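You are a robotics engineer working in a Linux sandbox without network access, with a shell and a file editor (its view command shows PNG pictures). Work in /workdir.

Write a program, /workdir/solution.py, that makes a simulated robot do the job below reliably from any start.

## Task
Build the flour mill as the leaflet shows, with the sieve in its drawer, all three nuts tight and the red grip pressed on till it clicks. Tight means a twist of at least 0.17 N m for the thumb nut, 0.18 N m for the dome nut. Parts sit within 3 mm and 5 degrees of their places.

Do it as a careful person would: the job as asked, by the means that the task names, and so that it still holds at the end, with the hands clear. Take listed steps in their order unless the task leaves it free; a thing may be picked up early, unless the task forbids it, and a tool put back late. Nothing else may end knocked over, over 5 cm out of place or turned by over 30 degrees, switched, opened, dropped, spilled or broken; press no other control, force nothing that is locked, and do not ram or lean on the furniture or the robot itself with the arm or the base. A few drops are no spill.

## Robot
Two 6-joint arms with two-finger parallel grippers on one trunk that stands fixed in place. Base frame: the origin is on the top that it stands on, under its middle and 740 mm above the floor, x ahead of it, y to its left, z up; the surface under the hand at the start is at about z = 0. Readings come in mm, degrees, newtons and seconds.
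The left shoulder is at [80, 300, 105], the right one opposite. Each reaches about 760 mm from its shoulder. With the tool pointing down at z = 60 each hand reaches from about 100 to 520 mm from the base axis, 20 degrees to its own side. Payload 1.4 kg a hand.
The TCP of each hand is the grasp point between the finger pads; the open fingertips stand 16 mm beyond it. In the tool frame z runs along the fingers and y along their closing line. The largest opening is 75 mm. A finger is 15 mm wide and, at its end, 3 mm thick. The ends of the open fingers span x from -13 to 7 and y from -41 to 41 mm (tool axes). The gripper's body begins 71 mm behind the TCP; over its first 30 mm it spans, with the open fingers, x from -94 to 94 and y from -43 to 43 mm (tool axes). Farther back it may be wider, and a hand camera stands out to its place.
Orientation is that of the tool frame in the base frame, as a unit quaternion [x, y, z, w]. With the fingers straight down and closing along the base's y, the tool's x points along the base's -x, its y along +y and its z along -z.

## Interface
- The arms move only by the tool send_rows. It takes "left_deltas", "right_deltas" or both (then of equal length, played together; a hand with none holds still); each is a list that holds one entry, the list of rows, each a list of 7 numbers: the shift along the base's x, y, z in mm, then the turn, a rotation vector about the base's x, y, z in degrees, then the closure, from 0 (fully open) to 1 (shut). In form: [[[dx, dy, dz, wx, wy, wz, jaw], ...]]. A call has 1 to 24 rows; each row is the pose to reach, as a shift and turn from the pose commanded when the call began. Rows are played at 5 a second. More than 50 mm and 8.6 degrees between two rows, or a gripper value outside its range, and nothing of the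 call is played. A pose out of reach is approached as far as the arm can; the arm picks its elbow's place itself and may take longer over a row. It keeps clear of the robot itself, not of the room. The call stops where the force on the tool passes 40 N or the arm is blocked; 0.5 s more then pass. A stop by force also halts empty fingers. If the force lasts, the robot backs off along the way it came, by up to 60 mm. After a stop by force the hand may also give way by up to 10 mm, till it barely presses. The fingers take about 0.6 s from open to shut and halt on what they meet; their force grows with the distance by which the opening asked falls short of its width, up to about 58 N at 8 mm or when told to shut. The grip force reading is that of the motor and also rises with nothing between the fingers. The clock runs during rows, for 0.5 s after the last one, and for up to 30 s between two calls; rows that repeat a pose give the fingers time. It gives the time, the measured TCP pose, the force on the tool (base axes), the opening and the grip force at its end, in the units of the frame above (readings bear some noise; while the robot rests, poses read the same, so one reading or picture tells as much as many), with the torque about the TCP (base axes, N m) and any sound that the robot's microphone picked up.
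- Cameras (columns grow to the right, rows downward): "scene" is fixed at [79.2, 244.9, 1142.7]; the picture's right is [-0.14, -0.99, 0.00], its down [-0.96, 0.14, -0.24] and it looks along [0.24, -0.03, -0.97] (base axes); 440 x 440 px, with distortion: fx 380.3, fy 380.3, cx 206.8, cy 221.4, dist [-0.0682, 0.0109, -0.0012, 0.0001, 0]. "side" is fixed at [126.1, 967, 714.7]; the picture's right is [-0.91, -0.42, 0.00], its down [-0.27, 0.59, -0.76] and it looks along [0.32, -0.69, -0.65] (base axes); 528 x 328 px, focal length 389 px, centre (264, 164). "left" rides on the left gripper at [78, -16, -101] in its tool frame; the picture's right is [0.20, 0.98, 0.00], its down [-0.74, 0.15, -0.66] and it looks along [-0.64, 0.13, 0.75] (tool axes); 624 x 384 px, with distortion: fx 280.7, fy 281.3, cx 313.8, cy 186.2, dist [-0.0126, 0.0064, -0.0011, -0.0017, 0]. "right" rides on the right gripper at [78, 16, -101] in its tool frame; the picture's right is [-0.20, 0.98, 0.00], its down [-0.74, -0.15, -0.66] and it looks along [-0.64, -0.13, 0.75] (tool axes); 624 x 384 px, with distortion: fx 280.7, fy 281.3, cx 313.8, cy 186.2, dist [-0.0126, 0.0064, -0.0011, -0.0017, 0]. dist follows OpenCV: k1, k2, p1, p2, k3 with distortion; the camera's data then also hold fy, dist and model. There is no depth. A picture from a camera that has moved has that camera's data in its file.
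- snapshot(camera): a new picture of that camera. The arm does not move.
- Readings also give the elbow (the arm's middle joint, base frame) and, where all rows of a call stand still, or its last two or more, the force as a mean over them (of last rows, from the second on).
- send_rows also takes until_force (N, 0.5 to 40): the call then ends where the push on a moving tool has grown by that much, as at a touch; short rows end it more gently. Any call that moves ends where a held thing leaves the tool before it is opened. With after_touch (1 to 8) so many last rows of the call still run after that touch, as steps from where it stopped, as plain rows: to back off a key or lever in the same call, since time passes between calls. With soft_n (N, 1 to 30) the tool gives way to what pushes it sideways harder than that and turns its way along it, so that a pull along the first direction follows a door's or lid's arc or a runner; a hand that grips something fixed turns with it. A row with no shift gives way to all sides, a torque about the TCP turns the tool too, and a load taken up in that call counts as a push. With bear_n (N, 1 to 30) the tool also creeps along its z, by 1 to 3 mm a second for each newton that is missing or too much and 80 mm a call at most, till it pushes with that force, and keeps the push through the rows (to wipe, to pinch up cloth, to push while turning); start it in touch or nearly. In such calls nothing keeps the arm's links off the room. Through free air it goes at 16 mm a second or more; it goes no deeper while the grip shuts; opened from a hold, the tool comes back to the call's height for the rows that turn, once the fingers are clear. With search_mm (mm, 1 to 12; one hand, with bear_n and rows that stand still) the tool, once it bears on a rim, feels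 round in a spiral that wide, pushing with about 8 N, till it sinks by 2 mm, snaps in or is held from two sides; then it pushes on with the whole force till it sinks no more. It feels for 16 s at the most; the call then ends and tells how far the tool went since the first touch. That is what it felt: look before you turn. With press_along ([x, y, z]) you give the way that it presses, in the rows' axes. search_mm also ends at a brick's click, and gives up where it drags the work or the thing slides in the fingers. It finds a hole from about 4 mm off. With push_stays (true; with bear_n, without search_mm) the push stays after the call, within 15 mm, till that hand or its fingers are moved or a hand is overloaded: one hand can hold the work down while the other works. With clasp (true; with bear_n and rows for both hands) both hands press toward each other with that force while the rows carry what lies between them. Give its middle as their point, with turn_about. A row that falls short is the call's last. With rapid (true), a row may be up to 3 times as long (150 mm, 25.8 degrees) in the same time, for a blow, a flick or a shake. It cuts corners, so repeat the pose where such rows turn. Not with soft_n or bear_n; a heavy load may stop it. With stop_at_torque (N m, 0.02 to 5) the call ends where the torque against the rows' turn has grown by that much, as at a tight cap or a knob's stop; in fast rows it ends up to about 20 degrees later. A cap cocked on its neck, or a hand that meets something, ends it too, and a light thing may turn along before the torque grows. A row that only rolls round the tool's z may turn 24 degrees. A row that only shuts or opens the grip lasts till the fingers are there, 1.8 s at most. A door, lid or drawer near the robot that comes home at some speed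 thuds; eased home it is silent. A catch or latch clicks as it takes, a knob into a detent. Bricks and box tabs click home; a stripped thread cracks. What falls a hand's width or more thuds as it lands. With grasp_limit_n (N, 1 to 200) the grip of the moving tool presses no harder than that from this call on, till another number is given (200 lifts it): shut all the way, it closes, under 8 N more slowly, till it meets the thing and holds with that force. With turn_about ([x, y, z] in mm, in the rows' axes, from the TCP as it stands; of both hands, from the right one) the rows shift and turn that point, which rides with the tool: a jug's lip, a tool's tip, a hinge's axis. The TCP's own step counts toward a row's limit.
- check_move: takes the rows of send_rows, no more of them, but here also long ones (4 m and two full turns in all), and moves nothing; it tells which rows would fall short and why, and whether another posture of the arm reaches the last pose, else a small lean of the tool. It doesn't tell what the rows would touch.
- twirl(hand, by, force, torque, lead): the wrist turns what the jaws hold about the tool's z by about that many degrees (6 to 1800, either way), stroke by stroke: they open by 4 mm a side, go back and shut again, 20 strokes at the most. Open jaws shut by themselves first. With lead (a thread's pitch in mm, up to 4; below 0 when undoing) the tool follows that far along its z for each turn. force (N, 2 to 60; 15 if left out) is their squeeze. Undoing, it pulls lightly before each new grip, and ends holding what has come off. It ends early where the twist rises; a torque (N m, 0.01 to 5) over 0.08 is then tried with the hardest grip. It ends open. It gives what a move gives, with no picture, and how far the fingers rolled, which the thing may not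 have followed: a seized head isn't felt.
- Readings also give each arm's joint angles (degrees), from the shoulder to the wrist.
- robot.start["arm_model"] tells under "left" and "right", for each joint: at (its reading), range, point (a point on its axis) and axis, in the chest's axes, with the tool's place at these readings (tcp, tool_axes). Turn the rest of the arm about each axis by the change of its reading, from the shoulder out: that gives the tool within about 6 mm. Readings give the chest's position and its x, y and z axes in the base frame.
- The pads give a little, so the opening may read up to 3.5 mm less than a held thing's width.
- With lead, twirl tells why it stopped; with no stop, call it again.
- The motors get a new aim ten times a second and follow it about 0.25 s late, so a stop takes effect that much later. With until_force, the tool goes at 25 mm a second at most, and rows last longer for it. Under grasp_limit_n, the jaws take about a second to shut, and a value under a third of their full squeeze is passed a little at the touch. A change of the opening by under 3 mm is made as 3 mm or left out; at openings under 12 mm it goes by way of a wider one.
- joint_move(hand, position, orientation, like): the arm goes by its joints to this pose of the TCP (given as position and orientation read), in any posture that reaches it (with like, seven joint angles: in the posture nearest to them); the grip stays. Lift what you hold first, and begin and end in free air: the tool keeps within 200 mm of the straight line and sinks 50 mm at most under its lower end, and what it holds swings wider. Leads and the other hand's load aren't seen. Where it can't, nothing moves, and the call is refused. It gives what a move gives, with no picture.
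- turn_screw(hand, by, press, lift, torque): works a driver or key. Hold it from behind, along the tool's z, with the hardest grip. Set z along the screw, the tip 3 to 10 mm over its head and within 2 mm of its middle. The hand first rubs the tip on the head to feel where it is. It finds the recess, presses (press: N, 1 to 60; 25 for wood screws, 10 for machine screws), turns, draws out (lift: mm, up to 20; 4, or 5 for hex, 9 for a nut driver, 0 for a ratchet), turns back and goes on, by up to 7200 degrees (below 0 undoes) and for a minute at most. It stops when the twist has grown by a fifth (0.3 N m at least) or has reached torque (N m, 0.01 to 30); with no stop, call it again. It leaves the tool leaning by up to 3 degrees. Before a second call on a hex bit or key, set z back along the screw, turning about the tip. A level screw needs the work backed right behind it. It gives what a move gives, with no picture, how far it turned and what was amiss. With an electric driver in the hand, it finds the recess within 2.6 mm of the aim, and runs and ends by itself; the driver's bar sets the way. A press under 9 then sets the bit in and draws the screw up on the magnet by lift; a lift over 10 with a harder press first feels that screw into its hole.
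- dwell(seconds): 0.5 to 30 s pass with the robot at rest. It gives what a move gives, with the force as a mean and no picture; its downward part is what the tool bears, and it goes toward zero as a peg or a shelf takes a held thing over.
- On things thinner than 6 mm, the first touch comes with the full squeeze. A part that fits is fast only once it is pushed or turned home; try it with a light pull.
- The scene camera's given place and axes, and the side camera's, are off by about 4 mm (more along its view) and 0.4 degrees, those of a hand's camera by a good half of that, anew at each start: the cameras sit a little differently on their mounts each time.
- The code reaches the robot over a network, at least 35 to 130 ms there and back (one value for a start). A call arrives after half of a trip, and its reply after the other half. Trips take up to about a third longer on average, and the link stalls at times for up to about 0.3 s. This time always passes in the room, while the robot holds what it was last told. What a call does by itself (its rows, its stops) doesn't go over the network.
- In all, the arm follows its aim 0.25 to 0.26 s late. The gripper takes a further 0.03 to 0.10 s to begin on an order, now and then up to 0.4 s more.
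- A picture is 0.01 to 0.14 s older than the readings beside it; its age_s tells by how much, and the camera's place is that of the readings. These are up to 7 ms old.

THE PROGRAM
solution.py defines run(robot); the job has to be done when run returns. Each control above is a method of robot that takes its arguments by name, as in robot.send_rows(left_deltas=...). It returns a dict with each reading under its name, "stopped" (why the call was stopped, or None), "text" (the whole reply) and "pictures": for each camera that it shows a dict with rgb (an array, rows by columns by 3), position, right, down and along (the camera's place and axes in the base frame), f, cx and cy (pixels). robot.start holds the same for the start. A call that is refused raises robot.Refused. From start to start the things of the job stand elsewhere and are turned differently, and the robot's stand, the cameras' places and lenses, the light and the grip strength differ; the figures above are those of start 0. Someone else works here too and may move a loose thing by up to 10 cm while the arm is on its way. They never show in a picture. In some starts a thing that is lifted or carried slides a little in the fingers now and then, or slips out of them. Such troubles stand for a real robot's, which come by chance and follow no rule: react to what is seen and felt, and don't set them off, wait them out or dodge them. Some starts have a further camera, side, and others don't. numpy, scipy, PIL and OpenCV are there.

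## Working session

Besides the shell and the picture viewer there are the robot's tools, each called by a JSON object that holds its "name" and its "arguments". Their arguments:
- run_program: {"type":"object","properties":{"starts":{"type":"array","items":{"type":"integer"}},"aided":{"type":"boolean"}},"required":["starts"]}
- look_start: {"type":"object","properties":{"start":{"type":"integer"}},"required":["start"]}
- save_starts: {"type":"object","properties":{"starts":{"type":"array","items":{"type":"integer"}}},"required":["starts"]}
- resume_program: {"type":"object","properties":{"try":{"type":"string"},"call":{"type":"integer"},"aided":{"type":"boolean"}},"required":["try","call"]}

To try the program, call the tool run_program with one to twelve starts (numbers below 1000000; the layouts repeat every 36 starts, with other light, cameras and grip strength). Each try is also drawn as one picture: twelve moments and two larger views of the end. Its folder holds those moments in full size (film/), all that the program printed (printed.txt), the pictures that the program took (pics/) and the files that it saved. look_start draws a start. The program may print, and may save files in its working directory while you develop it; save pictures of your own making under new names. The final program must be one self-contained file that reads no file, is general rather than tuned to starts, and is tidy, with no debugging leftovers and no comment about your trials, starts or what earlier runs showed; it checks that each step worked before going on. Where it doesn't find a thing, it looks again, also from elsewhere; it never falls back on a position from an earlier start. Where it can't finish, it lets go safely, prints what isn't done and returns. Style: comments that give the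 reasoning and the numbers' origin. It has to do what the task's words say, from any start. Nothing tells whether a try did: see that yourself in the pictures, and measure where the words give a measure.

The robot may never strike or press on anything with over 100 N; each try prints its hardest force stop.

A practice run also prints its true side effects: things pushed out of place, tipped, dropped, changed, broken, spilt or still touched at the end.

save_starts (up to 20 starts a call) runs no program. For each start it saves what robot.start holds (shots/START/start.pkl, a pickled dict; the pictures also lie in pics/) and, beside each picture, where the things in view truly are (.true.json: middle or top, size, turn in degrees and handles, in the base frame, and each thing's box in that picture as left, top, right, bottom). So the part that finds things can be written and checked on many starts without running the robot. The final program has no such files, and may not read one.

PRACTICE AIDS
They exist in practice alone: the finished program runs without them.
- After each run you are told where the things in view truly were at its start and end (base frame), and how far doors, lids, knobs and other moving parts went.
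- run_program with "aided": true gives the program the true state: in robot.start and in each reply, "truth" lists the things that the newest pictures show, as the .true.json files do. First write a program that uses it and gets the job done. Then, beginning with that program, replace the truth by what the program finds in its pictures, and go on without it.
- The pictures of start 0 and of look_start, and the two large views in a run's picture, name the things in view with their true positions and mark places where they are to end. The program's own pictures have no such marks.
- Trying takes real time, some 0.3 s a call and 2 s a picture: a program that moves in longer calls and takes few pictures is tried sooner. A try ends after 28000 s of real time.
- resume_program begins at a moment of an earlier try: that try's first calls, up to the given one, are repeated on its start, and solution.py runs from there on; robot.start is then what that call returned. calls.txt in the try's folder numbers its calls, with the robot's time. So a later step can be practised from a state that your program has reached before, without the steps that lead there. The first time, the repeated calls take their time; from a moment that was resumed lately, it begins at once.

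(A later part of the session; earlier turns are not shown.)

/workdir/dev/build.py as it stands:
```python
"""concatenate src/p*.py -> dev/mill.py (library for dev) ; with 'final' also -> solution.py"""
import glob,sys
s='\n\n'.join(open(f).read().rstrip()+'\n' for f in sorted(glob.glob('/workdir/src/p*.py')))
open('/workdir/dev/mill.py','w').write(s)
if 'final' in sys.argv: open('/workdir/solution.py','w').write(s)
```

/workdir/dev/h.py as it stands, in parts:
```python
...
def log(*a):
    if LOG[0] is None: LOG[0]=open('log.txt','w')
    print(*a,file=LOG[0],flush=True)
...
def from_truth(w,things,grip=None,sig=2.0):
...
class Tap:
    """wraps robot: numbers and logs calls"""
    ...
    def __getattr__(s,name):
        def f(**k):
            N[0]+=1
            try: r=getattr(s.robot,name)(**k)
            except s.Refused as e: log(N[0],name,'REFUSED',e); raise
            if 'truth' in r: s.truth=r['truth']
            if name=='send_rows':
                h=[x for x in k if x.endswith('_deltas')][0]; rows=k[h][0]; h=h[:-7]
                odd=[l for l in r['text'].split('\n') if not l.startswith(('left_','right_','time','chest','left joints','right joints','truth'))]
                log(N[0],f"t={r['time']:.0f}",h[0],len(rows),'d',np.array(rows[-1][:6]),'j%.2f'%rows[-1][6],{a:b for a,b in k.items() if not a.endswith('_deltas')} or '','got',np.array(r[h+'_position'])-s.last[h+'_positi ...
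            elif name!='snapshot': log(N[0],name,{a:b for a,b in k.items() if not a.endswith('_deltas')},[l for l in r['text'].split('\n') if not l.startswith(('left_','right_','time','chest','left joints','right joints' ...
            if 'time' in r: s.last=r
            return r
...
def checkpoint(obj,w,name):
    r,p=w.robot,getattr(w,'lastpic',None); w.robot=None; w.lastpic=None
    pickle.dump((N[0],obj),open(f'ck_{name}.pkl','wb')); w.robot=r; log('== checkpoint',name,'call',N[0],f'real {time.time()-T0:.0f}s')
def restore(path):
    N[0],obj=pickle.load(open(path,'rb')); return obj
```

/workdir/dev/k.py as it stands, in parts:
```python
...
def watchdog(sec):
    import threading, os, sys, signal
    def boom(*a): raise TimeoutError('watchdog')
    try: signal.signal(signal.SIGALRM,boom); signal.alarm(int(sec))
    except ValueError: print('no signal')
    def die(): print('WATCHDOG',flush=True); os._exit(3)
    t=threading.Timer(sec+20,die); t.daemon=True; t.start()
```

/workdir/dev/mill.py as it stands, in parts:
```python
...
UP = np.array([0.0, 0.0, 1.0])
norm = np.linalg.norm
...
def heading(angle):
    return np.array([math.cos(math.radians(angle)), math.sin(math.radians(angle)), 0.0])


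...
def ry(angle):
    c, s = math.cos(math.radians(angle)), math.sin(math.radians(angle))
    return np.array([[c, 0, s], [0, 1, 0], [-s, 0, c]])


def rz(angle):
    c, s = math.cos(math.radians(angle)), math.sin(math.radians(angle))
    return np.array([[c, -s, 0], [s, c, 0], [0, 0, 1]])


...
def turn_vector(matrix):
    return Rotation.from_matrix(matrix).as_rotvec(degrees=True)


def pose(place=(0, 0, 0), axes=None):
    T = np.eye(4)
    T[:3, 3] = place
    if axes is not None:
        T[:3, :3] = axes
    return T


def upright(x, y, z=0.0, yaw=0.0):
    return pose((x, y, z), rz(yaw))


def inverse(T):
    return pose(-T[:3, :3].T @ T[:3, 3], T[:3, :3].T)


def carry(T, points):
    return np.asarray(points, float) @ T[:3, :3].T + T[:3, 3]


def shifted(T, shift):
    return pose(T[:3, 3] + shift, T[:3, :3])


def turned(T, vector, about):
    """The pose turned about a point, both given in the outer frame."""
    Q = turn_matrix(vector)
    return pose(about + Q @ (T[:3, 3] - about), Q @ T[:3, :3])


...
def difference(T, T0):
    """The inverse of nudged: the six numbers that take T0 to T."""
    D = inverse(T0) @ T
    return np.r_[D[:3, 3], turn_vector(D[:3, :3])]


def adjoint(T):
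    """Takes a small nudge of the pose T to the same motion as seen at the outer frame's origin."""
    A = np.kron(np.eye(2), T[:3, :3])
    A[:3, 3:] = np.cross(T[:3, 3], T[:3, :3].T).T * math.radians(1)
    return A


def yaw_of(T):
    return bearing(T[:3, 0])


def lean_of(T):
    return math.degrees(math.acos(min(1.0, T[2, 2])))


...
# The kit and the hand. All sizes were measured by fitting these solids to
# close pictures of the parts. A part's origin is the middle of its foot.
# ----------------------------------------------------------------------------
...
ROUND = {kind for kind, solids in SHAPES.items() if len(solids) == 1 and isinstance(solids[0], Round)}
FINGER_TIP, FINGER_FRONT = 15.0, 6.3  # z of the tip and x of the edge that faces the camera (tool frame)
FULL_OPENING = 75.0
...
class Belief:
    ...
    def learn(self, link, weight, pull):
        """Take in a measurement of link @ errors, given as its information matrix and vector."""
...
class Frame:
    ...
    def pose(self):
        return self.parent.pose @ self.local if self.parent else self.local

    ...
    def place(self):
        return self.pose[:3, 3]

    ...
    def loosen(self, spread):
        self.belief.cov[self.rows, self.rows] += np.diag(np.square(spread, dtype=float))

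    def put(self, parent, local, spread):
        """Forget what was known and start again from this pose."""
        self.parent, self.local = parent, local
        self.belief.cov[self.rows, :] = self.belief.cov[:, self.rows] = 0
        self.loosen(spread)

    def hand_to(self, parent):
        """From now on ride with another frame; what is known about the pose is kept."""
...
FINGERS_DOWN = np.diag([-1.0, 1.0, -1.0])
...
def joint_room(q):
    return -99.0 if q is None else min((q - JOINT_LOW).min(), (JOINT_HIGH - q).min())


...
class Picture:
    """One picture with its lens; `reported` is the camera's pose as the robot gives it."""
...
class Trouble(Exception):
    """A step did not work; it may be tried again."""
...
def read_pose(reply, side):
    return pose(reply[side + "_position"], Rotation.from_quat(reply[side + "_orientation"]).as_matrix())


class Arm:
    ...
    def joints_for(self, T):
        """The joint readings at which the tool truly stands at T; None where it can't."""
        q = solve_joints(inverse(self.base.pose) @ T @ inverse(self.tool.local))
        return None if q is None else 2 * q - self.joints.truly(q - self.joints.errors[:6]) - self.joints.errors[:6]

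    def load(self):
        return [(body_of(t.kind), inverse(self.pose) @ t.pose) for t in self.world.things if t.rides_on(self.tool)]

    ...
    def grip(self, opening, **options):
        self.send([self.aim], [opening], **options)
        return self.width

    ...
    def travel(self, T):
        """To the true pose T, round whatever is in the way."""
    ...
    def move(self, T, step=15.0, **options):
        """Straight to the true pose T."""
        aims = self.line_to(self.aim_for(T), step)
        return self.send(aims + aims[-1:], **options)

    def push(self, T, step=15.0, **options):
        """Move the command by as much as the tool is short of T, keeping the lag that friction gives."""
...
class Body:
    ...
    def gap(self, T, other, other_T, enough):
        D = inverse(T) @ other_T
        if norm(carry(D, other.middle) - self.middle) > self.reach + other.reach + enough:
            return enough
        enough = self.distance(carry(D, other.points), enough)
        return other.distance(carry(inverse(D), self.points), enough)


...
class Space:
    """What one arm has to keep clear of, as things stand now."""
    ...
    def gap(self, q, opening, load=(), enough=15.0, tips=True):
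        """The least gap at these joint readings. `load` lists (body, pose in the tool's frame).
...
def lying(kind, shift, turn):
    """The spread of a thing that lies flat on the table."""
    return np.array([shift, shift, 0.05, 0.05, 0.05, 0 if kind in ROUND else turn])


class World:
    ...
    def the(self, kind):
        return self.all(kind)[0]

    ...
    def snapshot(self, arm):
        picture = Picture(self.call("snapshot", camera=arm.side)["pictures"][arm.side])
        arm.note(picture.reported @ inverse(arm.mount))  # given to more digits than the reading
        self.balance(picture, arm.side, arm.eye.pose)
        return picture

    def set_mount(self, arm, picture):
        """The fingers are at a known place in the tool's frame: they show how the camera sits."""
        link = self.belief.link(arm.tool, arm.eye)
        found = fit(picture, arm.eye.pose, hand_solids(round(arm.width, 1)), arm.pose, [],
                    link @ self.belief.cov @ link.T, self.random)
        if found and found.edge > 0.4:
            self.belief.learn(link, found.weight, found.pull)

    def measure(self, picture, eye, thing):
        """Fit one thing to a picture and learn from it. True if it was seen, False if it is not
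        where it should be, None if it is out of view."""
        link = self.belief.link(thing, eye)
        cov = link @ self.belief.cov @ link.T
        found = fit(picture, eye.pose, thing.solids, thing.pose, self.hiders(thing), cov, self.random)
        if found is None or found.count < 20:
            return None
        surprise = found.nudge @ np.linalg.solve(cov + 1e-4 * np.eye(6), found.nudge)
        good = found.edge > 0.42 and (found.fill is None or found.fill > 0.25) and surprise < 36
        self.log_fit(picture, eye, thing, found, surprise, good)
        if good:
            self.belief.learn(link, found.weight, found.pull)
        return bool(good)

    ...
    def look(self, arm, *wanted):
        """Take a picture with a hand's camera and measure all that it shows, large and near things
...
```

```bash
cd /workdir
cat > src/p70_handle.py <<'E'
# ----------------------------------------------------------------------------
# Taking hold of things and carrying them.
# ----------------------------------------------------------------------------

# A hold: where the fingertips go in the thing's frame, which way the fingers lean, the width between
# them, and the least, best and greatest lean. The arm reaches the top of the mill only with the hand
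# leaning outward, and a part keeps the lean it was picked with; the camera would meet the table
# beyond some 40 degrees.
Hold = collections.namedtuple("Hold", "point yaws width leans")
HOLDS = {
    "case": [Hold((0, 0, 74.5), (90, -90), 20.0, (0, 5, 35))],
    # The inner finger goes into the sieve and clamps its wall to the drawer's front.
    "drawer": [Hold((0, -65.5, 34), (0, 180), 13.0, (-10, 5, 35))],
    "sieve": [Hold((x, 0, 8), (90, -90), 2.0, (0, 15, 45)) for x in (-42.5, 42.5)]
    + [Hold((0, y, 8), (0, 180), 2.0, (0, 15, 45)) for y in (-51.5, 51.5)],
    "shaft": [Hold((0, 0, 66), (0,), 11.4, (15, 25, 55))],
    "cone": [Hold((0, 0, 1.8), (0,), 35.4, (15, 35, 40))],
    "ring": [Hold((0, 0, 12), (0,), 60.0, (20, 45, 45))],
    "hopper": [Hold((0, y, 36), (0,), 3.5, (10, 30, 45)) for y in (-42.3, 42.3)],
    "pillar": [Hold((0, 0, 44), (0,), 17.0, (15, 30, 55))],
    "bridge": [Hold((0, 0, 1.8), (0, 180), 30.0, (10, 35, 40))],
    "thumb nut": [Hold((0, 0, 2.2), (0,), 24.0, (10, 30, 40))],
    "bush": [Hold((0, 0, 9), (0,), 28.0, (10, 30, 40))],
    "spacer": [Hold((0, 0, 1.8), (0,), 26.0, (10, 30, 40))],
    "crank": [Hold((0, 0, 1.8), (0, 180), 24.0, (10, 35, 40))],
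    "dome nut": [Hold((0, 0, 2.5), (0,), 25.0, (10, 35, 40))],
    "grip": [Hold((0, 0, 20), (0,), 31.6, (10, 35, 45))],
}
Grasp = collections.namedtuple("Grasp", "pose width cost")  # the tool's pose in the thing's frame


def leaning(point, yaw, lean):
    """The tool's pose with the fingers leaning toward `yaw` and their lowest corner at the point's
    height, set back so that the point's plumb line runs well inside their faces."""
    axes = rz(yaw) @ ry(-lean) @ FINGERS_DOWN
    back = float(np.clip(FINGER_FRONT - lean / 8, 2.8, FINGER_FRONT))
    return pose(np.array(point, float) - heading(yaw) * back - axes @ (FINGER_FRONT, 0, FINGER_TIP), axes)


def grasps(kind):
    return [Grasp(leaning(hold.point, yaw, lean), hold.width, abs(lean - hold.leans[1]) / 10)
            for hold in HOLDS[kind] for yaw in hold.yaws for lean in range(hold.leans[0], hold.leans[2] + 1, 5)]


def spins(kind):
    """The turns about its axis that leave a thing looking the same."""
    return range(0, 360, 15) if kind in ROUND else (0, 180) if kind in ("bridge", "sieve") else (0,)


def spun(angle):
    return upright(0, 0, 0, angle)


def lifted(T, height):
    return shifted(T, UP * height)


def opened(width, play):
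    return min(FULL_OPENING, width + 2 * play)


def joint_cost(arm, poses):
    """0 for poses that the arm takes with ease, more near the ends of its joints, infinite beyond."""
    qs = [arm.joints_for(T) for T in poses]
    room = min(joint_room(q) for q in qs)
    if room < 3:
        return math.inf, qs
    return max(0, 12 - room) / 4 + (abs(qs[0][5]) + abs(qs[0][4])) / 90, qs


def gap_cost(gap):
    return math.inf if gap < 2.5 else max(0.0, 12 - gap) ** 2 / 20


def cheapest(choices, extra):
    """Of (cost, choice) pairs the one that is cheapest with extra(choice) added, which is slow to find."""
    best = (math.inf, None)
    for cost, choice in sorted(choices, key=lambda item: item[0]):
        if cost >= best[0]:
            break
        cost += extra(choice)
        if cost < best[0]:
            best = (cost, choice)
    return best


PICK_HEIGHTS = (0, 15, 35, 60)


def plan_pick(space, kind, T, grasp):
    """The cost of taking a thing at T with this grasp, and the spin at which that is."""
    choices = []
    for spin in (spins(kind) if kind in ROUND else (0,)):
        cost, qs = joint_cost(space.arm, [lifted(T @ spun(spin) @ grasp.pose, h) for h in PICK_HEIGHTS])
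        choices.append((cost, (spin, qs)))
    opening = opened(grasp.width, 8)
    cost, choice = cheapest(choices, lambda c: gap_cost(min(space.gap(q, opening, tips=False) for q in c[1])))
    return cost, choice and choice[0]


def settle(arm, goal, point, sideways, up=1.0, tries=6):
    """Bring a point of the tool to where it is at the goal pose. The joints stick and then slip by
    about a millimetre, so this takes a few pushes."""
    for attempt in range(tries):
        miss = carry(goal, point) - carry(arm.pose, point)
        askew = norm(difference(goal, arm.pose)[3:])
        if norm(miss[:2]) < sideways and abs(miss[2]) < up and askew < 1.5:
            return True
        # Small turns are left alone: correcting them would set more joints slipping.
        arm.push(goal if askew > 1.0 else shifted(arm.pose, miss * (1.0 if attempt < 3 else 0.7)))
    return False


def pick(arm, thing, grasp, spin):
    """Take a thing up from where it stands and check that it came along."""
    world = arm.world

    def goal(height=0.0):
        return lifted(thing.pose @ spun(spin) @ grasp.pose, height)

    arm.grip(opened(grasp.width, 8))
    arm.travel(goal(PICK_HEIGHTS[-1]))
    if not world.look(arm, thing)[thing]:
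        raise Trouble(f"the {thing.kind} is not where it was")
    arm.move(goal(22))
    world.look(arm, thing)
    if arm.move(goal(3), step=8, until_force=14):
        raise Trouble(f"the fingers met something over the {thing.kind}")
    world.look(arm, thing)
    settle(arm, goal(), (FINGER_FRONT, 0, FINGER_TIP), 1.2, 0.7)
    width = arm.grip(0)
    if abs(width - grasp.width + 1) > 4:
        raise Trouble(f"the fingers closed on {width:.0f} mm, which is not the {thing.kind}")
    thing.local = thing.local @ spun(spin)
    thing.hand_to(arm.tool)
    arm.held = thing
    centre_in_fingers(arm, thing, grasp)
    world.look(arm, thing)
    arm.move(lifted(arm.pose, 30), step=10)
    thing.loosen([0.3, 0.3, 0.3, 1.0, 1.0, 0.5])
    if not world.look(arm, thing)[thing]:
        raise Trouble(f"the {thing.kind} did not come along")


def centre_in_fingers(arm, thing, grasp):
    """Shutting moves the thing to the middle between the fingers and squares it to their faces."""
    belief = thing.belief
    to_thing = adjoint(inverse(thing.local))
    free = to_thing @ np.diag([0.3, 4.0, 0.3, 3.0, 0.5, 3.0])
    belief.cov[thing.rows, thing.rows] += free @ free.T
    link = adjoint(thing.local) @ belief.link(thing, arm.tool)
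    miss = difference(inverse(thing.local @ grasp.pose), np.eye(4))
    weight = np.diag(np.array([0, 1 / 0.3, 0, 1 / 0.6, 0, 0 if thing.kind in ROUND else 1 / 0.8]) ** 2)
    if thing.kind in ROUND:  # only its axis is squared, which leans in the tool's frame
        about = np.r_[0, 0, 0, np.cross(thing.local[:3, 2], (0, 1, 0))]
        weight[3, 3] = 0
        weight += np.outer(about, about) / 0.6 ** 2
    belief.learn(link, weight, weight @ miss)
E
cat > dev/x1.py <<'E'
from h import *
import h
def setup(robot,grip=None):
    watchdog(900)
    R=Tap(robot); w=World(R); from_truth(w,robot.start['truth']['things'] if isinstance(robot.start['truth'],dict) else robot.start['truth'],grip)
    for s,a in w.arms.items(): w.set_mount(a,Picture(R.start['pictures'][s]))
    return R,w
def take(w,a,t):
    sp=Space(a,[t]); best=min(((plan_pick(sp,t.kind,t.pose,g),g) for g in grasps(t.kind)),key=lambda x:x[0][0]+x[1].cost)
    (c,spin),g=best; log('pick',t.kind,c,spin,g.cost); pick(a,t,g,spin); return g
def run(robot):
    print(type(robot.start['truth']),len(robot.start['truth']))
    R,w=setup(robot); a=w.arms['left']; case=w.the('case')
    log(R.check_move(left_deltas=[[[0,0,300,0,0,0,0],[-250,0,-50,0,-40,0,0],[0,0,50,0,0,0,0]]]))
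    w.look(a)
    a.move(turned(lifted(a.pose,60),[0,-15,0],a.pose[:3,3]))
    for p,yaw,t in (((330,300,170),-20,15),((250,200,150),-30,10),((330,130,190),-20,20)):
        a.travel(leaning(p,yaw,t)); w.look(a)
    checkpoint(w,w,'a')
    sp=Space(a,[case]); g=min(grasps('case'),key=lambda g:plan_pick(sp,'case',case.pose,g)[0]+g.cost)
    goal=lambda h=0:lifted(case.pose@g.pose,h)
    a.grip(32); a.travel(goal(110)); w.look(a); a.move(goal(60)); w.look(a); a.move(goal(15)); w.look(a); settle(a,goal(12),(6,0,15),1); a.move(goal(1),until_force=12); w.look(a); settle(a,goal(),(6,0,15),1,.7)
    a.grip(0); case.hand_to(a.tool); case.loosen([1,1,1,1,1,1]); w.look(a)
    T=a.pose
    for hh in (5,10,15,20):
        a.move(lifted(T,hh)); R.dwell(seconds=1); case.loosen([1,1,2,2,2,1]); w.look(a); log('case',case.place,lean_of(case.pose),yaw_of(case.pose))
    a.move(lifted(T,4))
    for ang in (15,30,45):
        a.move(turned(lifted(T,4),[0,0,ang],case.place)); case.loosen([1,1,2,2,2,5]); w.look(a); log('case',case.place,lean_of(case.pose),yaw_of(case.pose))
    a.move(lifted(a.pose,-2)); a.grip(32); case.hand_to(None); case.put(None,upright(*case.place[:2],0,yaw_of(case.pose)),lying('case',3,3)); w.look(a)
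    a.move(lifted(a.pose,100)); w.look(a); checkpoint(w,w,'b')
E
cat > solution.py <<'E'
import sys; sys.path.insert(0,'/workdir/dev')
from x1 import run
E
export PYTHONPATH=$PYTHONPATH:/workdir/tmp:/workdir/dev:/workdir/src OMP_NUM_THREADS=1; sed -i 's/found.fill > 0.25/found.fill > 0.12/' src/p60_world.py; python dev/build.py; python -c "import x1"
```

```text
(no output)
```

{"name": "run_program", "arguments": {"starts": [0], "aided": true}}

```text
start 0: the program ran to its end; ended at 54 s after 49 calls; force stops 0; side effects: none; picture: runs/010_start0/film.png
truly, at the start (base frame, mm): mill case middle [398.0, 226.0, 85.0], turned -91.0 degrees; flour drawer middle [185.0, 432.0, 24.0], turned 13.0 degrees; flour sieve middle [353.0, 386.0, 10.0], turned 175.0 degrees; mill shaft middle [480.0, 94.0, 72.0], turned -89.0 degrees; grinding cone middle [227.0, 244.0, 13.0], turned 120.0 degrees; grinding ring middle [264.0, 83.0, 14.0], turned 20.0 degrees; mill hopper middle [476.0, -16.0, 23.0], turned -91.0 degrees; pillar middle [368.0, 91.0, 41.0], turned -89.0 degrees; pillar middle [424.0, 93.0, 41.0], turned -89.0 degrees; bridge bar middle [390.0, 584.0, 5.0], turned 3.0 degrees; bearing bush middle [154.0, 114.0, 9.0], turned 124.0 degrees; copper spacer middle [450.0, -101.0, 5.0], turned -49.0 degrees; crank middle [607.0, 546.0, 12.0], turned 104.0 degrees; thumb nut middle [309.0, 2.0, 6.0], turned -82.0 degrees; thumb nut middle [372.0, -57.0, 6.0], turned -23.0 degrees; dome nut middle [208.0, -104.0, 12.0], turned -16.0 degrees
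truly, at the end (base frame, mm): mill case middle [398.0, 226.0, 85.0], turned -91.0 degrees; flour drawer middle [185.0, 432.0, 24.0], turned 13.0 degrees; flour sieve middle [353.0, 386.0, 10.0], turned 175.0 degrees; mill shaft middle [480.0, 94.0, 72.0], turned -89.0 degrees; grinding cone middle [227.0, 244.0, 13.0], turned 120.0 degrees; grinding ring middle [264.0, 83.0, 14.0], turned 20.0 degrees; mill hopper middle [476.0, -16.0, 23.0], turned -91.0 degrees; pillar middle [368.0, 91.0, 41.0], turned -89.0 degrees; pillar middle [424.0, 93.0, 41.0], turned -89.0 degrees; bridge bar middle [390.0, 584.0, 5.0], turned 3.0 degrees; bearing bush middle [154.0, 114.0, 9.0], turned 124.0 degrees; copper spacer middle [450.0, -101.0, 5.0], turned -49.0 degrees; crank middle [607.0, 546.0, 12.0], turned 104.0 degrees; thumb nut middle [309.0, 2.0, 6.0], turned -82.0 degrees; thumb nut middle [372.0, -57.0, 6.0], turned -23.0 degrees; dome nut middle [208.0, -104.0, 12.0], turned -16.0 degrees
<class 'list'> 16
```

```bash
cd /workdir; cut -c1-330 runs/010_start0/log.txt
```

```text
1 check_move {} ['left hand would fall short: row 1, 2, 3 (row 1: joint 4 at its end (1 is at the shoulder); short by 261.0 mm and 0.0 degrees; no clear posture reaches the last pose from here; it does with the tool turned by [11.0, -11.0, 0.0] degrees about the base axes)']
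{'stopped': None, 'text': 'left hand would fall short: row 1, 2, 3 (row 1: joint 4 at its end (1 is at the shoulder); short by 261.0 mm and 0.0 degrees; no clear posture reaches the last pose from here; it does with the tool turned by [11.0, -11.0, 0.0] degrees about the base axes)', 'left hand would fall short': 'row 1, 2, 3 (r
2 look 1.5s case n633 e0.58 f0.64 s6 d8.6 | rack BAD n23 e0.59 f0.09 s2 d3.9 | bridge n54 e0.65 f0.65 s5 d17.7 | sieve n211 e0.60 f0.59 s3 d3.8 | shaft n59 e0.53 f-1.00 s0 d1.6
3 t=3 l 6 d [-15.5  -0.8  58.3   0.4 -15.1  -0. ] j0.00  got [-16.   -0.6  56.3] p [382.0, 296.5, 165.7] w 75.0 F [ 0.8 -0.7  0.9] M [-0.02, 0.04, -0.02]  
4 t=5 l 6 d [-55.9   3.9  16.7  -1.2  -3.5 -15.6] j0.00  got [-54.8   4.2  19.1] p [327.2, 300.7, 184.8] w 75.0 F [ 1.2 -0.4  0.6] M [0.01, 0.01, 0.02]  
5 look 1.4s case n936 e0.61 f0.68 s5 d3.5 | rack n84 e0.60 f0.35 s1 d1.5 | bridge n40 e0.70 f0.61 s0 d0.2 | pillar n65 e0.70 f0.48 s0 d0.8 | pillar n62 e0.68 f0.40 s0 d1.2 | sieve BAD n157 e0.30 f0.42 s3 d0.6 | shaft n23 e0.61 f-1.00 s0 d0.3
6 t=8 l 8 d [ -77.6 -104.5  -18.2    1.1    5.1   -9.9] j0.00  got [ -76.8 -107.5  -18.3] p [250.4, 193.2, 166.5] w 75.0 F [1.5 0.1 0.1] M [-0.03, -0.04, -0.04]  
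7 look 1.5s case n644 e0.63 f0.73 s3 d2.9 | rack n158 e0.65 f0.49 s1 d0.7 | pillar n70 e0.72 f0.30 s1 d0.8 | ring n197 e0.60 f0.24 s3 d2.1 | pillar n62 e0.68 f0.27 s0 d0.1 | sieve n188 e0.49 f0.62 s19 d2.2 | thumb nut n54 e0.67 f0.57 s1 d2.3 | shaft n86 e0.53 f-1.00 s6 d1.2 | dome nut n25 e0.52 f-1.00 s4 d4.0
8 t=11 l 7 d [ 77.5 -72.4  41.3  -4.7  -8.7  10.3] j0.00  got [ 74.1 -69.8  40.4] p [324.5, 123.4, 206.9] w 75.0 F [-2.3  2.1 -2.5] M [-0.01, -0.04, 0.01]  
9 look 1.3s case n668 e0.64 f0.70 s18 d3.1 | rack n166 e0.57 f0.50 s3 d0.6 | pillar n79 e0.70 f0.43 s7 d1.3 | hopper n177 e0.57 f0.61 s1 d1.1 | pillar n71 e0.72 f0.25 s0 d0.2 | shaft n108 e0.52 f-1.00 s1 d0.7 | thumb nut n55 e0.68 f0.64 s0 d0.9
== checkpoint a call 9 real 10s
10 t=12 l 1 d [0. 0. 0. 0. 0. 0.] j0.57  got [ 0.  -0.3  0.1] p [324.5, 123.1, 207.0] w 32.3 F [-1.6  1.3 -1.4] M [0.01, -0.01, 0.03]  
11 t=15 l 8 d [ 70.6 100.3  -5.5   1.6  10.   19. ] j0.57  got [ 71.7 100.7  -6. ] p [396.2, 223.8, 201.0] w 32.3 F [-0.8  0.2 -1. ] M [0.04, 0.01, 0.01]  
12 look 1.3s case n554 e0.58 f0.72 s3 d0.4 | rack n92 e0.68 f0.51 s3 d0.8 | hopper n159 e0.63 f0.60 s1 d0.5 | pillar n74 e0.71 f0.29 s3 d0.6 | shaft n128 e0.54 f-1.00 s0 d0.2 | sieve n116 e0.66 f0.56 s9 d1.4
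13 t=17 l 5 d [  0.4   0.9 -50.8   0.1  -0.1  -0.1] j0.57  got [  1.2  -1.2 -50.8] p [397.4, 222.6, 150.2] w 32.3 F [-0.9  1.   0.2] M [0.01, -0.01, -0.02]  
14 look 1.3s case n662 e0.60 f0.59 s7 d1.7 | rack n126 e0.71 f0.53 s1 d0.3 | pillar n83 e0.71 f0.37 s2 d0.4 | hopper n125 e0.65 f0.60 s2 d0.6 | shaft n144 e0.60 f-1.00 s3 d0.3 | sieve BAD n129 e0.32 f0.48 s1 d0.4
15 t=19 l 4 d [ -0.5  -1.3 -44.6  -0.    0.1  -0.1] j0.57  got [ -0.7   0.1 -43.5] p [396.7, 222.7, 106.7] w 32.3 F [ 1.  -0.4  0.6] M [0.02, 0.02, -0.04]  
16 look 1.2s case n719 e0.60 f0.68 s2 d0.6 | rack n159 e0.70 f0.51 s1 d0.3 | pillar n38 e0.75 f0.45 s1 d0.3 | pillar n94 e0.68 f0.37 s0 d0.1 | hopper n79 e0.71 f0.66 s2 d0.5 | shaft n154 e0.60 f-1.00 s1 d0.2 | sieve BAD n110 e0.21 f0.42 s1 d0.3
17 t=21 l 2 d [ 0.6  0.6 -3.1  0.   0.   0. ] j0.57  got [ 1.1  0.6 -1.9] p [397.8, 223.3, 104.8] w 32.3 F [ 1.1 -0.3 -0.1] M [-0.01, 0.03, -0.03]  
18 t=22 l 2 d [-0.7  0.  -1.5  0.   0.  -0. ] j0.57  got [-1.4  0.5 -3. ] p [396.4, 223.8, 101.8] w 32.3 F [-0.1  0.3  0.7] M [-0.02, 0.03, 0.02]  
19 t=23 l 2 d [ 0.8 -0.5  1.4 -0.   0.  -0. ] j0.57  got [ 0.  -0.2  0. ] p [396.4, 223.6, 101.8] w 32.3 F [ 0.1  0.3 -0.3] M [-0.01, 0.01, 0.0]  
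20 t=24 l 2 d [ 0.5 -0.2  1.   0.   0.  -0. ] j0.57  got [ 1.4 -0.4  2.1] p [397.8, 223.2, 103.9] w 32.3 F [-1.6  0.1 -0.1] M [-0.02, -0.03, -0.01]  
21 t=25 l 2 d [ -1.1   0.2 -12.2  -0.   -0.1  -0.1] j0.57 {'until_force': 12} got [ -2.   -0.1 -12.9] p [395.8, 223.1, 91.0] w 32.3 F [ 0.  -0.2  0.1] M [0.02, -0.01, 0.0]  
22 look 0.9s case n772 e0.61 f0.68 s1 d0.4 | rack n137 e0.73 f0.46 s1 d0.3 | pillar n29 e0.84 f0.26 s0 d0.1 | pillar n97 e0.67 f0.43 s1 d0.1 | hopper n59 e0.72 f0.62 s2 d0.4 | shaft n160 e0.59 f-1.00 s0 d0.2 | sieve BAD n108 e0.15 f0.40 s2 d0.4
23 t=27 l 2 d [1.2 0.3 0.4 0.  0.  0. ] j0.57  got [1.  0.2 0.6] p [396.8, 223.3, 91.6] w 32.3 F [-1.6  0.9  0.3] M [0.01, 0.02, 0.01]  
24 t=28 l 1 d [0. 0. 0. 0. 0. 0.] j1.00  got [-0.1  0.4  0. ] p [396.7, 223.7, 91.6] w 19.7 F [-1.1 -0.3  0.1] M [0.08, -0.09, -0.02]  
25 look 1.1s case n760 e0.61 f0.76 s0 d0.2 | rack n133 e0.75 f0.49 s1 d0.2 | pillar n28 e0.83 f0.26 s1 d0.1 | pillar n97 e0.66 f0.39 s0 d0.1 | hopper n58 e0.73 f0.63 s1 d0.3 | shaft n160 e0.60 f-1.00 s0 d0.0 | sieve BAD n108 e0.15 f0.42 s3 d0.5
26 t=29 l 2 d [-1.7 -0.2  3.7  0.2  0.1  0.2] j1.00  got [-0.1 -0.5  0.3] p [396.6, 223.2, 91.9] w 19.7 F [ 0.4  1.1 -2.7] M [-0.02, 0.12, -0.03]  
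27 dwell {'seconds': 1} []
28 look 1.0s case n757 e0.62 f0.76 s0 d0.0 | rack n123 e0.79 f0.47 s6 d0.5 | pillar n29 e0.83 f0.23 s4 d0.4 | pillar n97 e0.67 f0.40 s2 d0.2 | hopper n59 e0.73 f0.65 s2 d0.4 | shaft n160 e0.59 f-1.00 s2 d0.2 | sieve BAD n108 e0.16 f0.49 s3 d0.6
case [397.2 225.9   0.2] 0.16478747123045004 -90.865721952294
29 t=33 l 2 d [-0.1 -0.3  5.  -0.   0.  -0. ] j1.00  got [-0.2 -0.4  0.3] p [396.4, 222.8, 92.1] w 19.7 F [-3.4  2.  -7.5] M [-0.18, -0.18, -0.06]  
30 dwell {'seconds': 1} []
31 look 1.2s case n757 e0.61 f0.75 s0 d0.3 | rack n127 e0.79 f0.48 s4 d0.6 | pillar n29 e0.84 f0.24 s1 d0.3 | pillar n97 e0.68 f0.40 s2 d0.2 | hopper n59 e0.71 f0.64 s1 d0.3 | shaft n162 e0.59 f-1.00 s2 d0.3 | sieve BAD n109 e0.16 f0.46 s2 d0.5
case [397.2 226.    0.2] 0.1566771347621062 -90.8541020149225
32 t=36 l 2 d [-0.1 -0.4  5.  -0.   0.  -0.1] j1.00  got [0.2 0.1 0.2] p [396.6, 222.9, 92.2] w 19.7 F [-0.8  0.6 -7.3] M [-0.16, -0.17, -0.02]  
33 dwell {'seconds': 1} []
34 look 1.0s case n757 e0.61 f0.71 s1 d1.1 | rack n136 e0.78 f0.53 s5 d0.7 | pillar n28 e0.86 f0.24 s0 d0.1 | pillar n97 e0.64 f0.40 s0 d0.1 | hopper n57 e0.74 f0.66 s0 d0.2 | shaft n162 e0.60 f-1.00 s1 d0.1 | sieve BAD n107 e0.48 f0.36 s42 d3.0
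case [397.1 226.1   0.5] 0.1687148703750297 -90.91662190846017
35 t=39 l 2 d [ 0.1 -0.1  5.4 -0.  -0.   0. ] j1.00  got [0.  0.  0.3] p [396.6, 222.9, 92.5] w 19.7 F [-1.6  1.4 -9.3] M [-0.13, -0.18, -0.03]  
36 dwell {'seconds': 1} []
37 look 1.2s case n754 e0.61 f0.70 s1 d1.1 | rack n152 e0.73 f0.50 s1 d0.4 | pillar n29 e0.79 f0.22 s1 d0.3 | pillar n97 e0.67 f0.41 s0 d0.1 | hopper n54 e0.72 f0.64 s1 d0.3 | shaft n162 e0.61 f-1.00 s0 d0.1 | sieve BAD n110 e0.43 f0.36 s43 d3.1
case [396.8 226.3   0.5] 0.18274648540989588 -90.92383031319252
38 t=43 l 3 d [ -0.2   0.1 -15.8   0.    0.   -0. ] j1.00  got [ 0.1 -0.2 -0.6] p [396.7, 222.6, 91.9] w 19.7 F [3.3 1.6 0.7] M [0.05, 0.11, 0.02]  
39 t=44 l 5 d [ 1.  -0.5  0.  -0.6  0.3 15. ] j1.00  got [ 0.1 -0.2  0. ] p [396.8, 222.4, 91.9] w 19.2 F [2.  0.7 0.2] M [-0.13, -0.04, -0.11]  
40 look 1.5s case BAD n795 e0.36 f0.73 s8 d1.5 | rack n164 e0.66 f0.57 s3 d0.5 | pillar n71 e0.74 f0.41 s1 d0.3 | shaft n108 e0.66 f-1.00 s0 d0.1 | sieve BAD n193 e0.37 f0.34 s13 d1.8
case [398.1 225.7  -0.5] 1.104263035677566 -76.66293479877224
41 t=46 l 5 d [ 0.9  0.1  0.4 -0.5  0.3 15. ] j1.00  got [0.  0.3 0.1] p [396.8, 222.7, 92.0] w 19.7 F [ 0.9  0.  -1.2] M [-0.01, 0.05, -0.33]  
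42 look 1.3s case BAD n799 e0.35 f0.63 s2 d1.3 | rack n119 e0.65 f0.41 s4 d1.0 | pillar n24 e0.91 f0.25 s7 d0.9 | shaft n66 e0.54 f-1.00 s1 d0.2 | sieve n206 e0.44 f0.27 s18 d2.6
case [397.4 225.4  -0.5] 1.165550370574088 -63.49856136323318
43 t=49 l 5 d [-0.1  1.9  0.1 -0.8  0.3 15.3] j1.00  got [1.8 0.3 0.4] p [398.6, 223.0, 92.4] w 19.2 F [-0.3 -0.2 -2.4] M [-0.15, -0.17, -0.02]  
44 look 1.1s case BAD n771 e0.31 f0.41 s1 d1.1 | sieve BAD n156 e0.52 f-0.05 s2 d1.1
case [398.9 225.6   0. ] 1.3393818926556846 -46.74161302895249
45 t=50 l 2 d [ 0.7 -1.6 -6.4 -0.1  0.4 -0.9] j1.00  got [ 0.  -0.5 -0.5] p [398.6, 222.5, 91.9] w 19.2 F [-1.2  1.1  0. ] M [-0.09, -0.19, 0.04]  
46 t=52 l 1 d [0. 0. 0. 0. 0. 0.] j0.57  got [ 3.8 -2.2  0.4] p [402.4, 220.3, 92.3] w 32.2 F [ 0.4 -0.3  2. ] M [-0.01, -0.06, -0.02]  
47 look 1.2s case BAD n777 e0.32 f0.55 s7 d6.5 | sieve BAD n145 e0.53 f-0.24 s2 d0.9
48 t=54 l 8 d [  4.4  -2.6 102.   -0.4  -1.   -0.3] j0.57  got [  0.3  -0.1 100.1] p [402.7, 220.2, 192.4] w 32.2 F [-1.6  0.8 -1.4] M [0.01, -0.05, 0.0]  
49 look 1.2s case BAD n585 e0.35 f0.45 s5 d5.9 | drawer n185 e0.66 f0.36 s1 d2.2 | sieve n147 e0.60 f0.62 s2 d1.0
== checkpoint b call 49 real 45s
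```

```bash
cd /workdir; python - <<'E'
s=open('dev/h.py').read()
s=s.replace("""'p',r[h+'_position'],'w',r[h+'_gripper_width'],""","""turn_vector(read_pose(r,h)[:3,:3]@read_pose(s.last,h)[:3,:3].T),'z',r[h+'_position'][2],'w',r[h+'_gripper_width'],r[h+'_grasp_force'],""")
s=s.replace("def restore(path):\n    N[0],obj=pickle.load(open(path,'rb')); return obj","def restore(path,robot):\n    watchdog(1500); N[0],w=pickle.load(open(path,'rb')); w.robot=Tap(robot); return w.robot,w")
open('dev/h.py','w').write(s)
E
cat > solution.py <<'E'
import sys; sys.path.insert(0,'/workdir/dev')
from x1 import *
def run(robot):
    R,w=restore('/workdir/runs/010_start0/ck_a.pkl',robot); a=w.arms['left']; case=w.the('case')
    sp=Space(a,[case]); g=min(grasps('case'),key=lambda g:plan_pick(sp,'case',case.pose,g)[0]+g.cost)
    goal=lambda h=0:lifted(case.pose@g.pose,h)
    a.grip(32); a.travel(goal(110)); w.look(a); a.move(goal(15)); w.look(a); a.move(goal(1),until_force=12); settle(a,goal(),(6,0,15),1,.7)
    a.grip(0); T=a.pose
    for hh in (10,20,25,30,35,40,45,50,55):
        a.move(lifted(T,hh)); R.dwell(seconds=1); log(R.last['left_mean force'])
        if a.pose[2,3]-T[2,3]>8: break
    R.snapshot(camera='left'); R.snapshot(camera='side')
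    a.move(turned(lifted(T,hh),[0,0,45],case.place)); R.snapshot(camera='left')
    a.move(turned(lifted(T,0),[0,0,45],case.place),step=5); a.grip(32); a.move(lifted(a.pose,100))
E
```

```text
(no output)
```

{"name": "resume_program", "arguments": {"try": "010_start0", "call": 9, "aided": true}}

```text
start 0: the program ran to its end; ended at 53 s after 32 calls; force stops 0; side effects: none; picture: runs/011_start0/film.png
truly, at the start (base frame, mm): mill case middle [398.0, 226.0, 85.0], turned -91.0 degrees; flour drawer middle [185.0, 432.0, 24.0], turned 13.0 degrees; flour sieve middle [353.0, 386.0, 10.0], turned 175.0 degrees; mill shaft middle [480.0, 94.0, 72.0], turned -89.0 degrees; grinding cone middle [227.0, 244.0, 13.0], turned 120.0 degrees; grinding ring middle [264.0, 83.0, 14.0], turned 20.0 degrees; mill hopper middle [476.0, -16.0, 23.0], turned -91.0 degrees; pillar middle [368.0, 91.0, 41.0], turned -89.0 degrees; pillar middle [424.0, 93.0, 41.0], turned -89.0 degrees; bridge bar middle [390.0, 584.0, 5.0], turned 3.0 degrees; bearing bush middle [154.0, 114.0, 9.0], turned 124.0 degrees; copper spacer middle [450.0, -101.0, 5.0], turned -49.0 degrees; crank middle [607.0, 546.0, 12.0], turned 104.0 degrees; thumb nut middle [309.0, 2.0, 6.0], turned -82.0 degrees; thumb nut middle [372.0, -57.0, 6.0], turned -23.0 degrees; dome nut middle [208.0, -104.0, 12.0], turned -16.0 degrees
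truly, at the end (base frame, mm): mill case middle [394.0, 230.0, 85.0], turned -60.0 degrees; flour drawer middle [185.0, 432.0, 24.0], turned 13.0 degrees; flour sieve middle [353.0, 386.0, 10.0], turned 175.0 degrees; mill shaft middle [480.0, 94.0, 72.0], turned -88.0 degrees; grinding cone middle [227.0, 244.0, 13.0], turned 120.0 degrees; grinding ring middle [264.0, 83.0, 14.0], turned 20.0 degrees; mill hopper middle [476.0, -16.0, 23.0], turned -91.0 degrees; pillar middle [368.0, 91.0, 41.0], turned -88.0 degrees; pillar middle [424.0, 93.0, 41.0], turned -88.0 degrees; bridge bar middle [390.0, 584.0, 5.0], turned 3.0 degrees; bearing bush middle [154.0, 114.0, 9.0], turned 124.0 degrees; copper spacer middle [450.0, -101.0, 5.0], turned -49.0 degrees; crank middle [607.0, 546.0, 12.0], turned 104.0 degrees; thumb nut middle [309.0, 2.0, 6.0], turned -82.0 degrees; thumb nut middle [372.0, -57.0, 6.0], turned -23.0 degrees; dome nut middle [208.0, -104.0, 12.0], turned -16.0 degrees
```

```bash
cd /workdir; head -12 runs/010_start0/calls.txt; grep -v look runs/011_start0/log.txt | cut -c1-230; ls runs/011_start0/pics
```

```text
1 0.3 s check_move
2 0.5 s snapshot
3 2.9 s send_rows
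4 4.8 s send_rows
5 4.9 s snapshot
6 7.9 s send_rows
7 8.0 s snapshot
8 10.6 s send_rows
9 10.8 s snapshot
10 12.4 s send_rows
11 14.7 s send_rows
12 14.8 s snapshot
10 t=12 l 1 d [0. 0. 0. 0. 0. 0.] j0.57  got [-0.1 -0.3  0. ] [-0.2  0.   0.3] z 207.1 w 32.3 0.1 F [-1.2  1.  -1.2] M [-0.02, 0.01, 0.02]  
11 t=14 l 8 d [ 70.6 100.3  -5.5   1.6  10.   19. ] j0.57  got [ 71.3 101.   -5.8] [ 1.8  9.6 19. ] z 201.3 w 32.3 0.1 F [-1.   0.1 -1.7] M [-0.01, -0.06, -0.02]  
13 t=17 l 8 d [  0.    1.1 -95.8   0.1  -0.   -0.1] j0.57  got [  1.1  -0.3 -97.1] [ 0.1  0.7 -0. ] z 104.2 w 32.3 0.1 F [1.1 0.1 0.5] M [0.02, -0.02, 0.02]  
15 t=19 l 2 d [  0.3  -0.8 -13.5  -0.1   0.   -0.1] j0.57 {'until_force': 12} got [  0.8   0.2 -11.6] [-0.1 -0.2  0.1] z 92.6 w 32.3 0.1 F [-0.4  0.6  0.2] M [0.02, 0.01, 0.03]  
16 t=20 l 2 d [-0.2  0.3 -0.9  0.   0.   0. ] j0.57  got [ 0.2  0.5 -0.1] [-0.   0.   0.1] z 92.5 w 32.3 0.1 F [ 0.5 -1.   0.7] M [0.01, 0.06, 0.01]  
17 t=21 l 2 d [-0.4 -0.2 -0.8 -0.   0.  -0. ] j0.57  got [-1.1 -0.2 -2.2] [ 0.1  0.1 -0.1] z 90.3 w 32.3 0.0 F [ 1.3  0.2 -0.6] M [0.0, 0.03, 0.0]  
18 t=22 l 2 d [ 0.7 -0.   1.3  0.   0.   0. ] j0.57  got [-0.3 -0.1  0.1] [0. 0. 0.] z 90.4 w 32.3 0.0 F [ 0.7 -0.9  0.4] M [0.02, 0.0, -0.01]  
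19 t=23 l 2 d [0.7 0.1 0.8 0.  0.  0. ] j0.57  got [1.6 0.4 1.2] [-0.1 -0.2  0.1] z 91.6 w 32.3 0.0 F [-0.7  0.2 -0.4] M [-0.02, 0.01, 0.0]  
20 t=24 l 1 d [0. 0. 0. 0. 0. 0.] j1.00  got [ 0.5 -0.2  0.8] [ 0.1 -0.1 -0.1] z 92.4 w 19.7 58.2 F [-2.2  0.7 -0.6] M [-0.09, -0.13, 0.0]  
21 t=25 l 2 d [ 0.1 -0.   9.3  0.2 -0.1  0.1] j1.00  got [-0.2  0.1  0.4] [0.1 0.2 0. ] z 92.8 w 19.7 58.4 F [-4.1  0.9 -7.8] M [-0.06, -0.21, 0.01]  
22 dwell {'seconds': 1} []
[-3.79, 0.42, -7.1]
23 t=28 l 2 d [ 0. -0. 10.  0. -0.  0.] j1.00  got [-0.9  0.5  0.8] [0.3 1.5 0.1] z 93.6 w 19.7 58.3 F [ -1.9   0.1 -10. ] M [0.01, -0.19, 0.01]  
24 dwell {'seconds': 1} []
[-1.93, -0.1, -10.3]
25 t=30 l 2 d [-0.  0.  5.  0. -0.  0.] j1.00  got [-0.6 -0.7 -0.1] [ 0.1  0.3 -0.1] z 93.5 w 19.7 58.6 F [ -1.8   1.4 -13.5] M [-0.1, -0.21, 0.04]  
26 dwell {'seconds': 1} []
[-2.01, 0.27, -12.5]
27 t=33 l 2 d [ 0. -0.  5.  0. -0.  0.] j1.00  got [ 0.  -0.5  0.5] [ 0.1  0.8 -0. ] z 94.0 w 19.7 58.2 F [ -2.3   0.6 -14.4] M [-0.22, -0.16, -0.02]  
28 dwell {'seconds': 1} []
[-1.63, 0.69, -14.4]
29 t=36 l 2 d [-0.  0.  5.  0. -0.  0.] j1.00  got [-3.5  1.4  0.6] [0.3 1.4 0. ] z 94.6 w 19.7 57.8 F [ -1.7  -0.1 -16.9] M [-0.18, -0.14, -0.02]  
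30 dwell {'seconds': 1} []
[-2.59, 0.96, -16.06]
31 t=38 l 2 d [-0.  0.  5.  0. -0.  0.] j1.00  got [ 0.8 -0.7  1.9] [0.1 0.5 0. ] z 96.5 w 19.7 58.1 F [ -2.2   0.3 -18.8] M [-0.12, -0.06, -0.04]  
32 dwell {'seconds': 1} []
[-2.1, 0.55, -18.72]
33 t=41 l 2 d [-0.  0.  5.  0. -0.  0.] j1.00  got [ 0.6 -0.4  4.1] [0. 0. 0.] z 100.6 w 19.7 58.5 F [ -2.6   0.5 -19.2] M [-0.08, -0.04, 0.02]  
34 dwell {'seconds': 1} []
[-2.08, 0.46, -19.19]
37 t=46 l 13 d [ 2.4  1.3  0.1 -1.8  1.  45. ] j1.00  got [5.5 0.9 0.6] [ 2.  -0.1 44.8] z 101.2 w 19.2 58.6 F [  1.5  -0.7 -15.2] M [-0.19, -0.14, -0.01]  
39 t=49 l 11 d [ -0.3   0.1 -45.1   0.   -0.    0. ] j1.00  got [-2.5  2.8 -5.5] [-0.6 -4.1  0.2] z 95.7 w 19.2 57.7 F [ 0.8 -0.8  3.4] M [0.12, 0.13, 0.02]  
40 t=50 l 1 d [0. 0. 0. 0. 0. 0.] j0.57  got [ 2.8 -1.  -1. ] [-0.2 -0.5  0.1] z 94.7 w 32.2 0.0 F [-0.3  0.   1. ] M [0.02, 0.07, -0.01]  
41 t=52 l 8 d [  0.1   0.9 102.4   0.3   0.    0.1] j0.57  got [ -0.1   0.3 100.2] [-0.  -0.3 -0. ] z 194.9 w 32.2 0.1 F [-1.7  0.3 -1.6] M [0.04, -0.02, 0.0]  
011_left.json
011_left.png
015_left.json
015_left.png
017_left.json
017_left.png
043_left.json
043_left.png
044_side.json
044_side.png
047_left.json
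047_left.png
```

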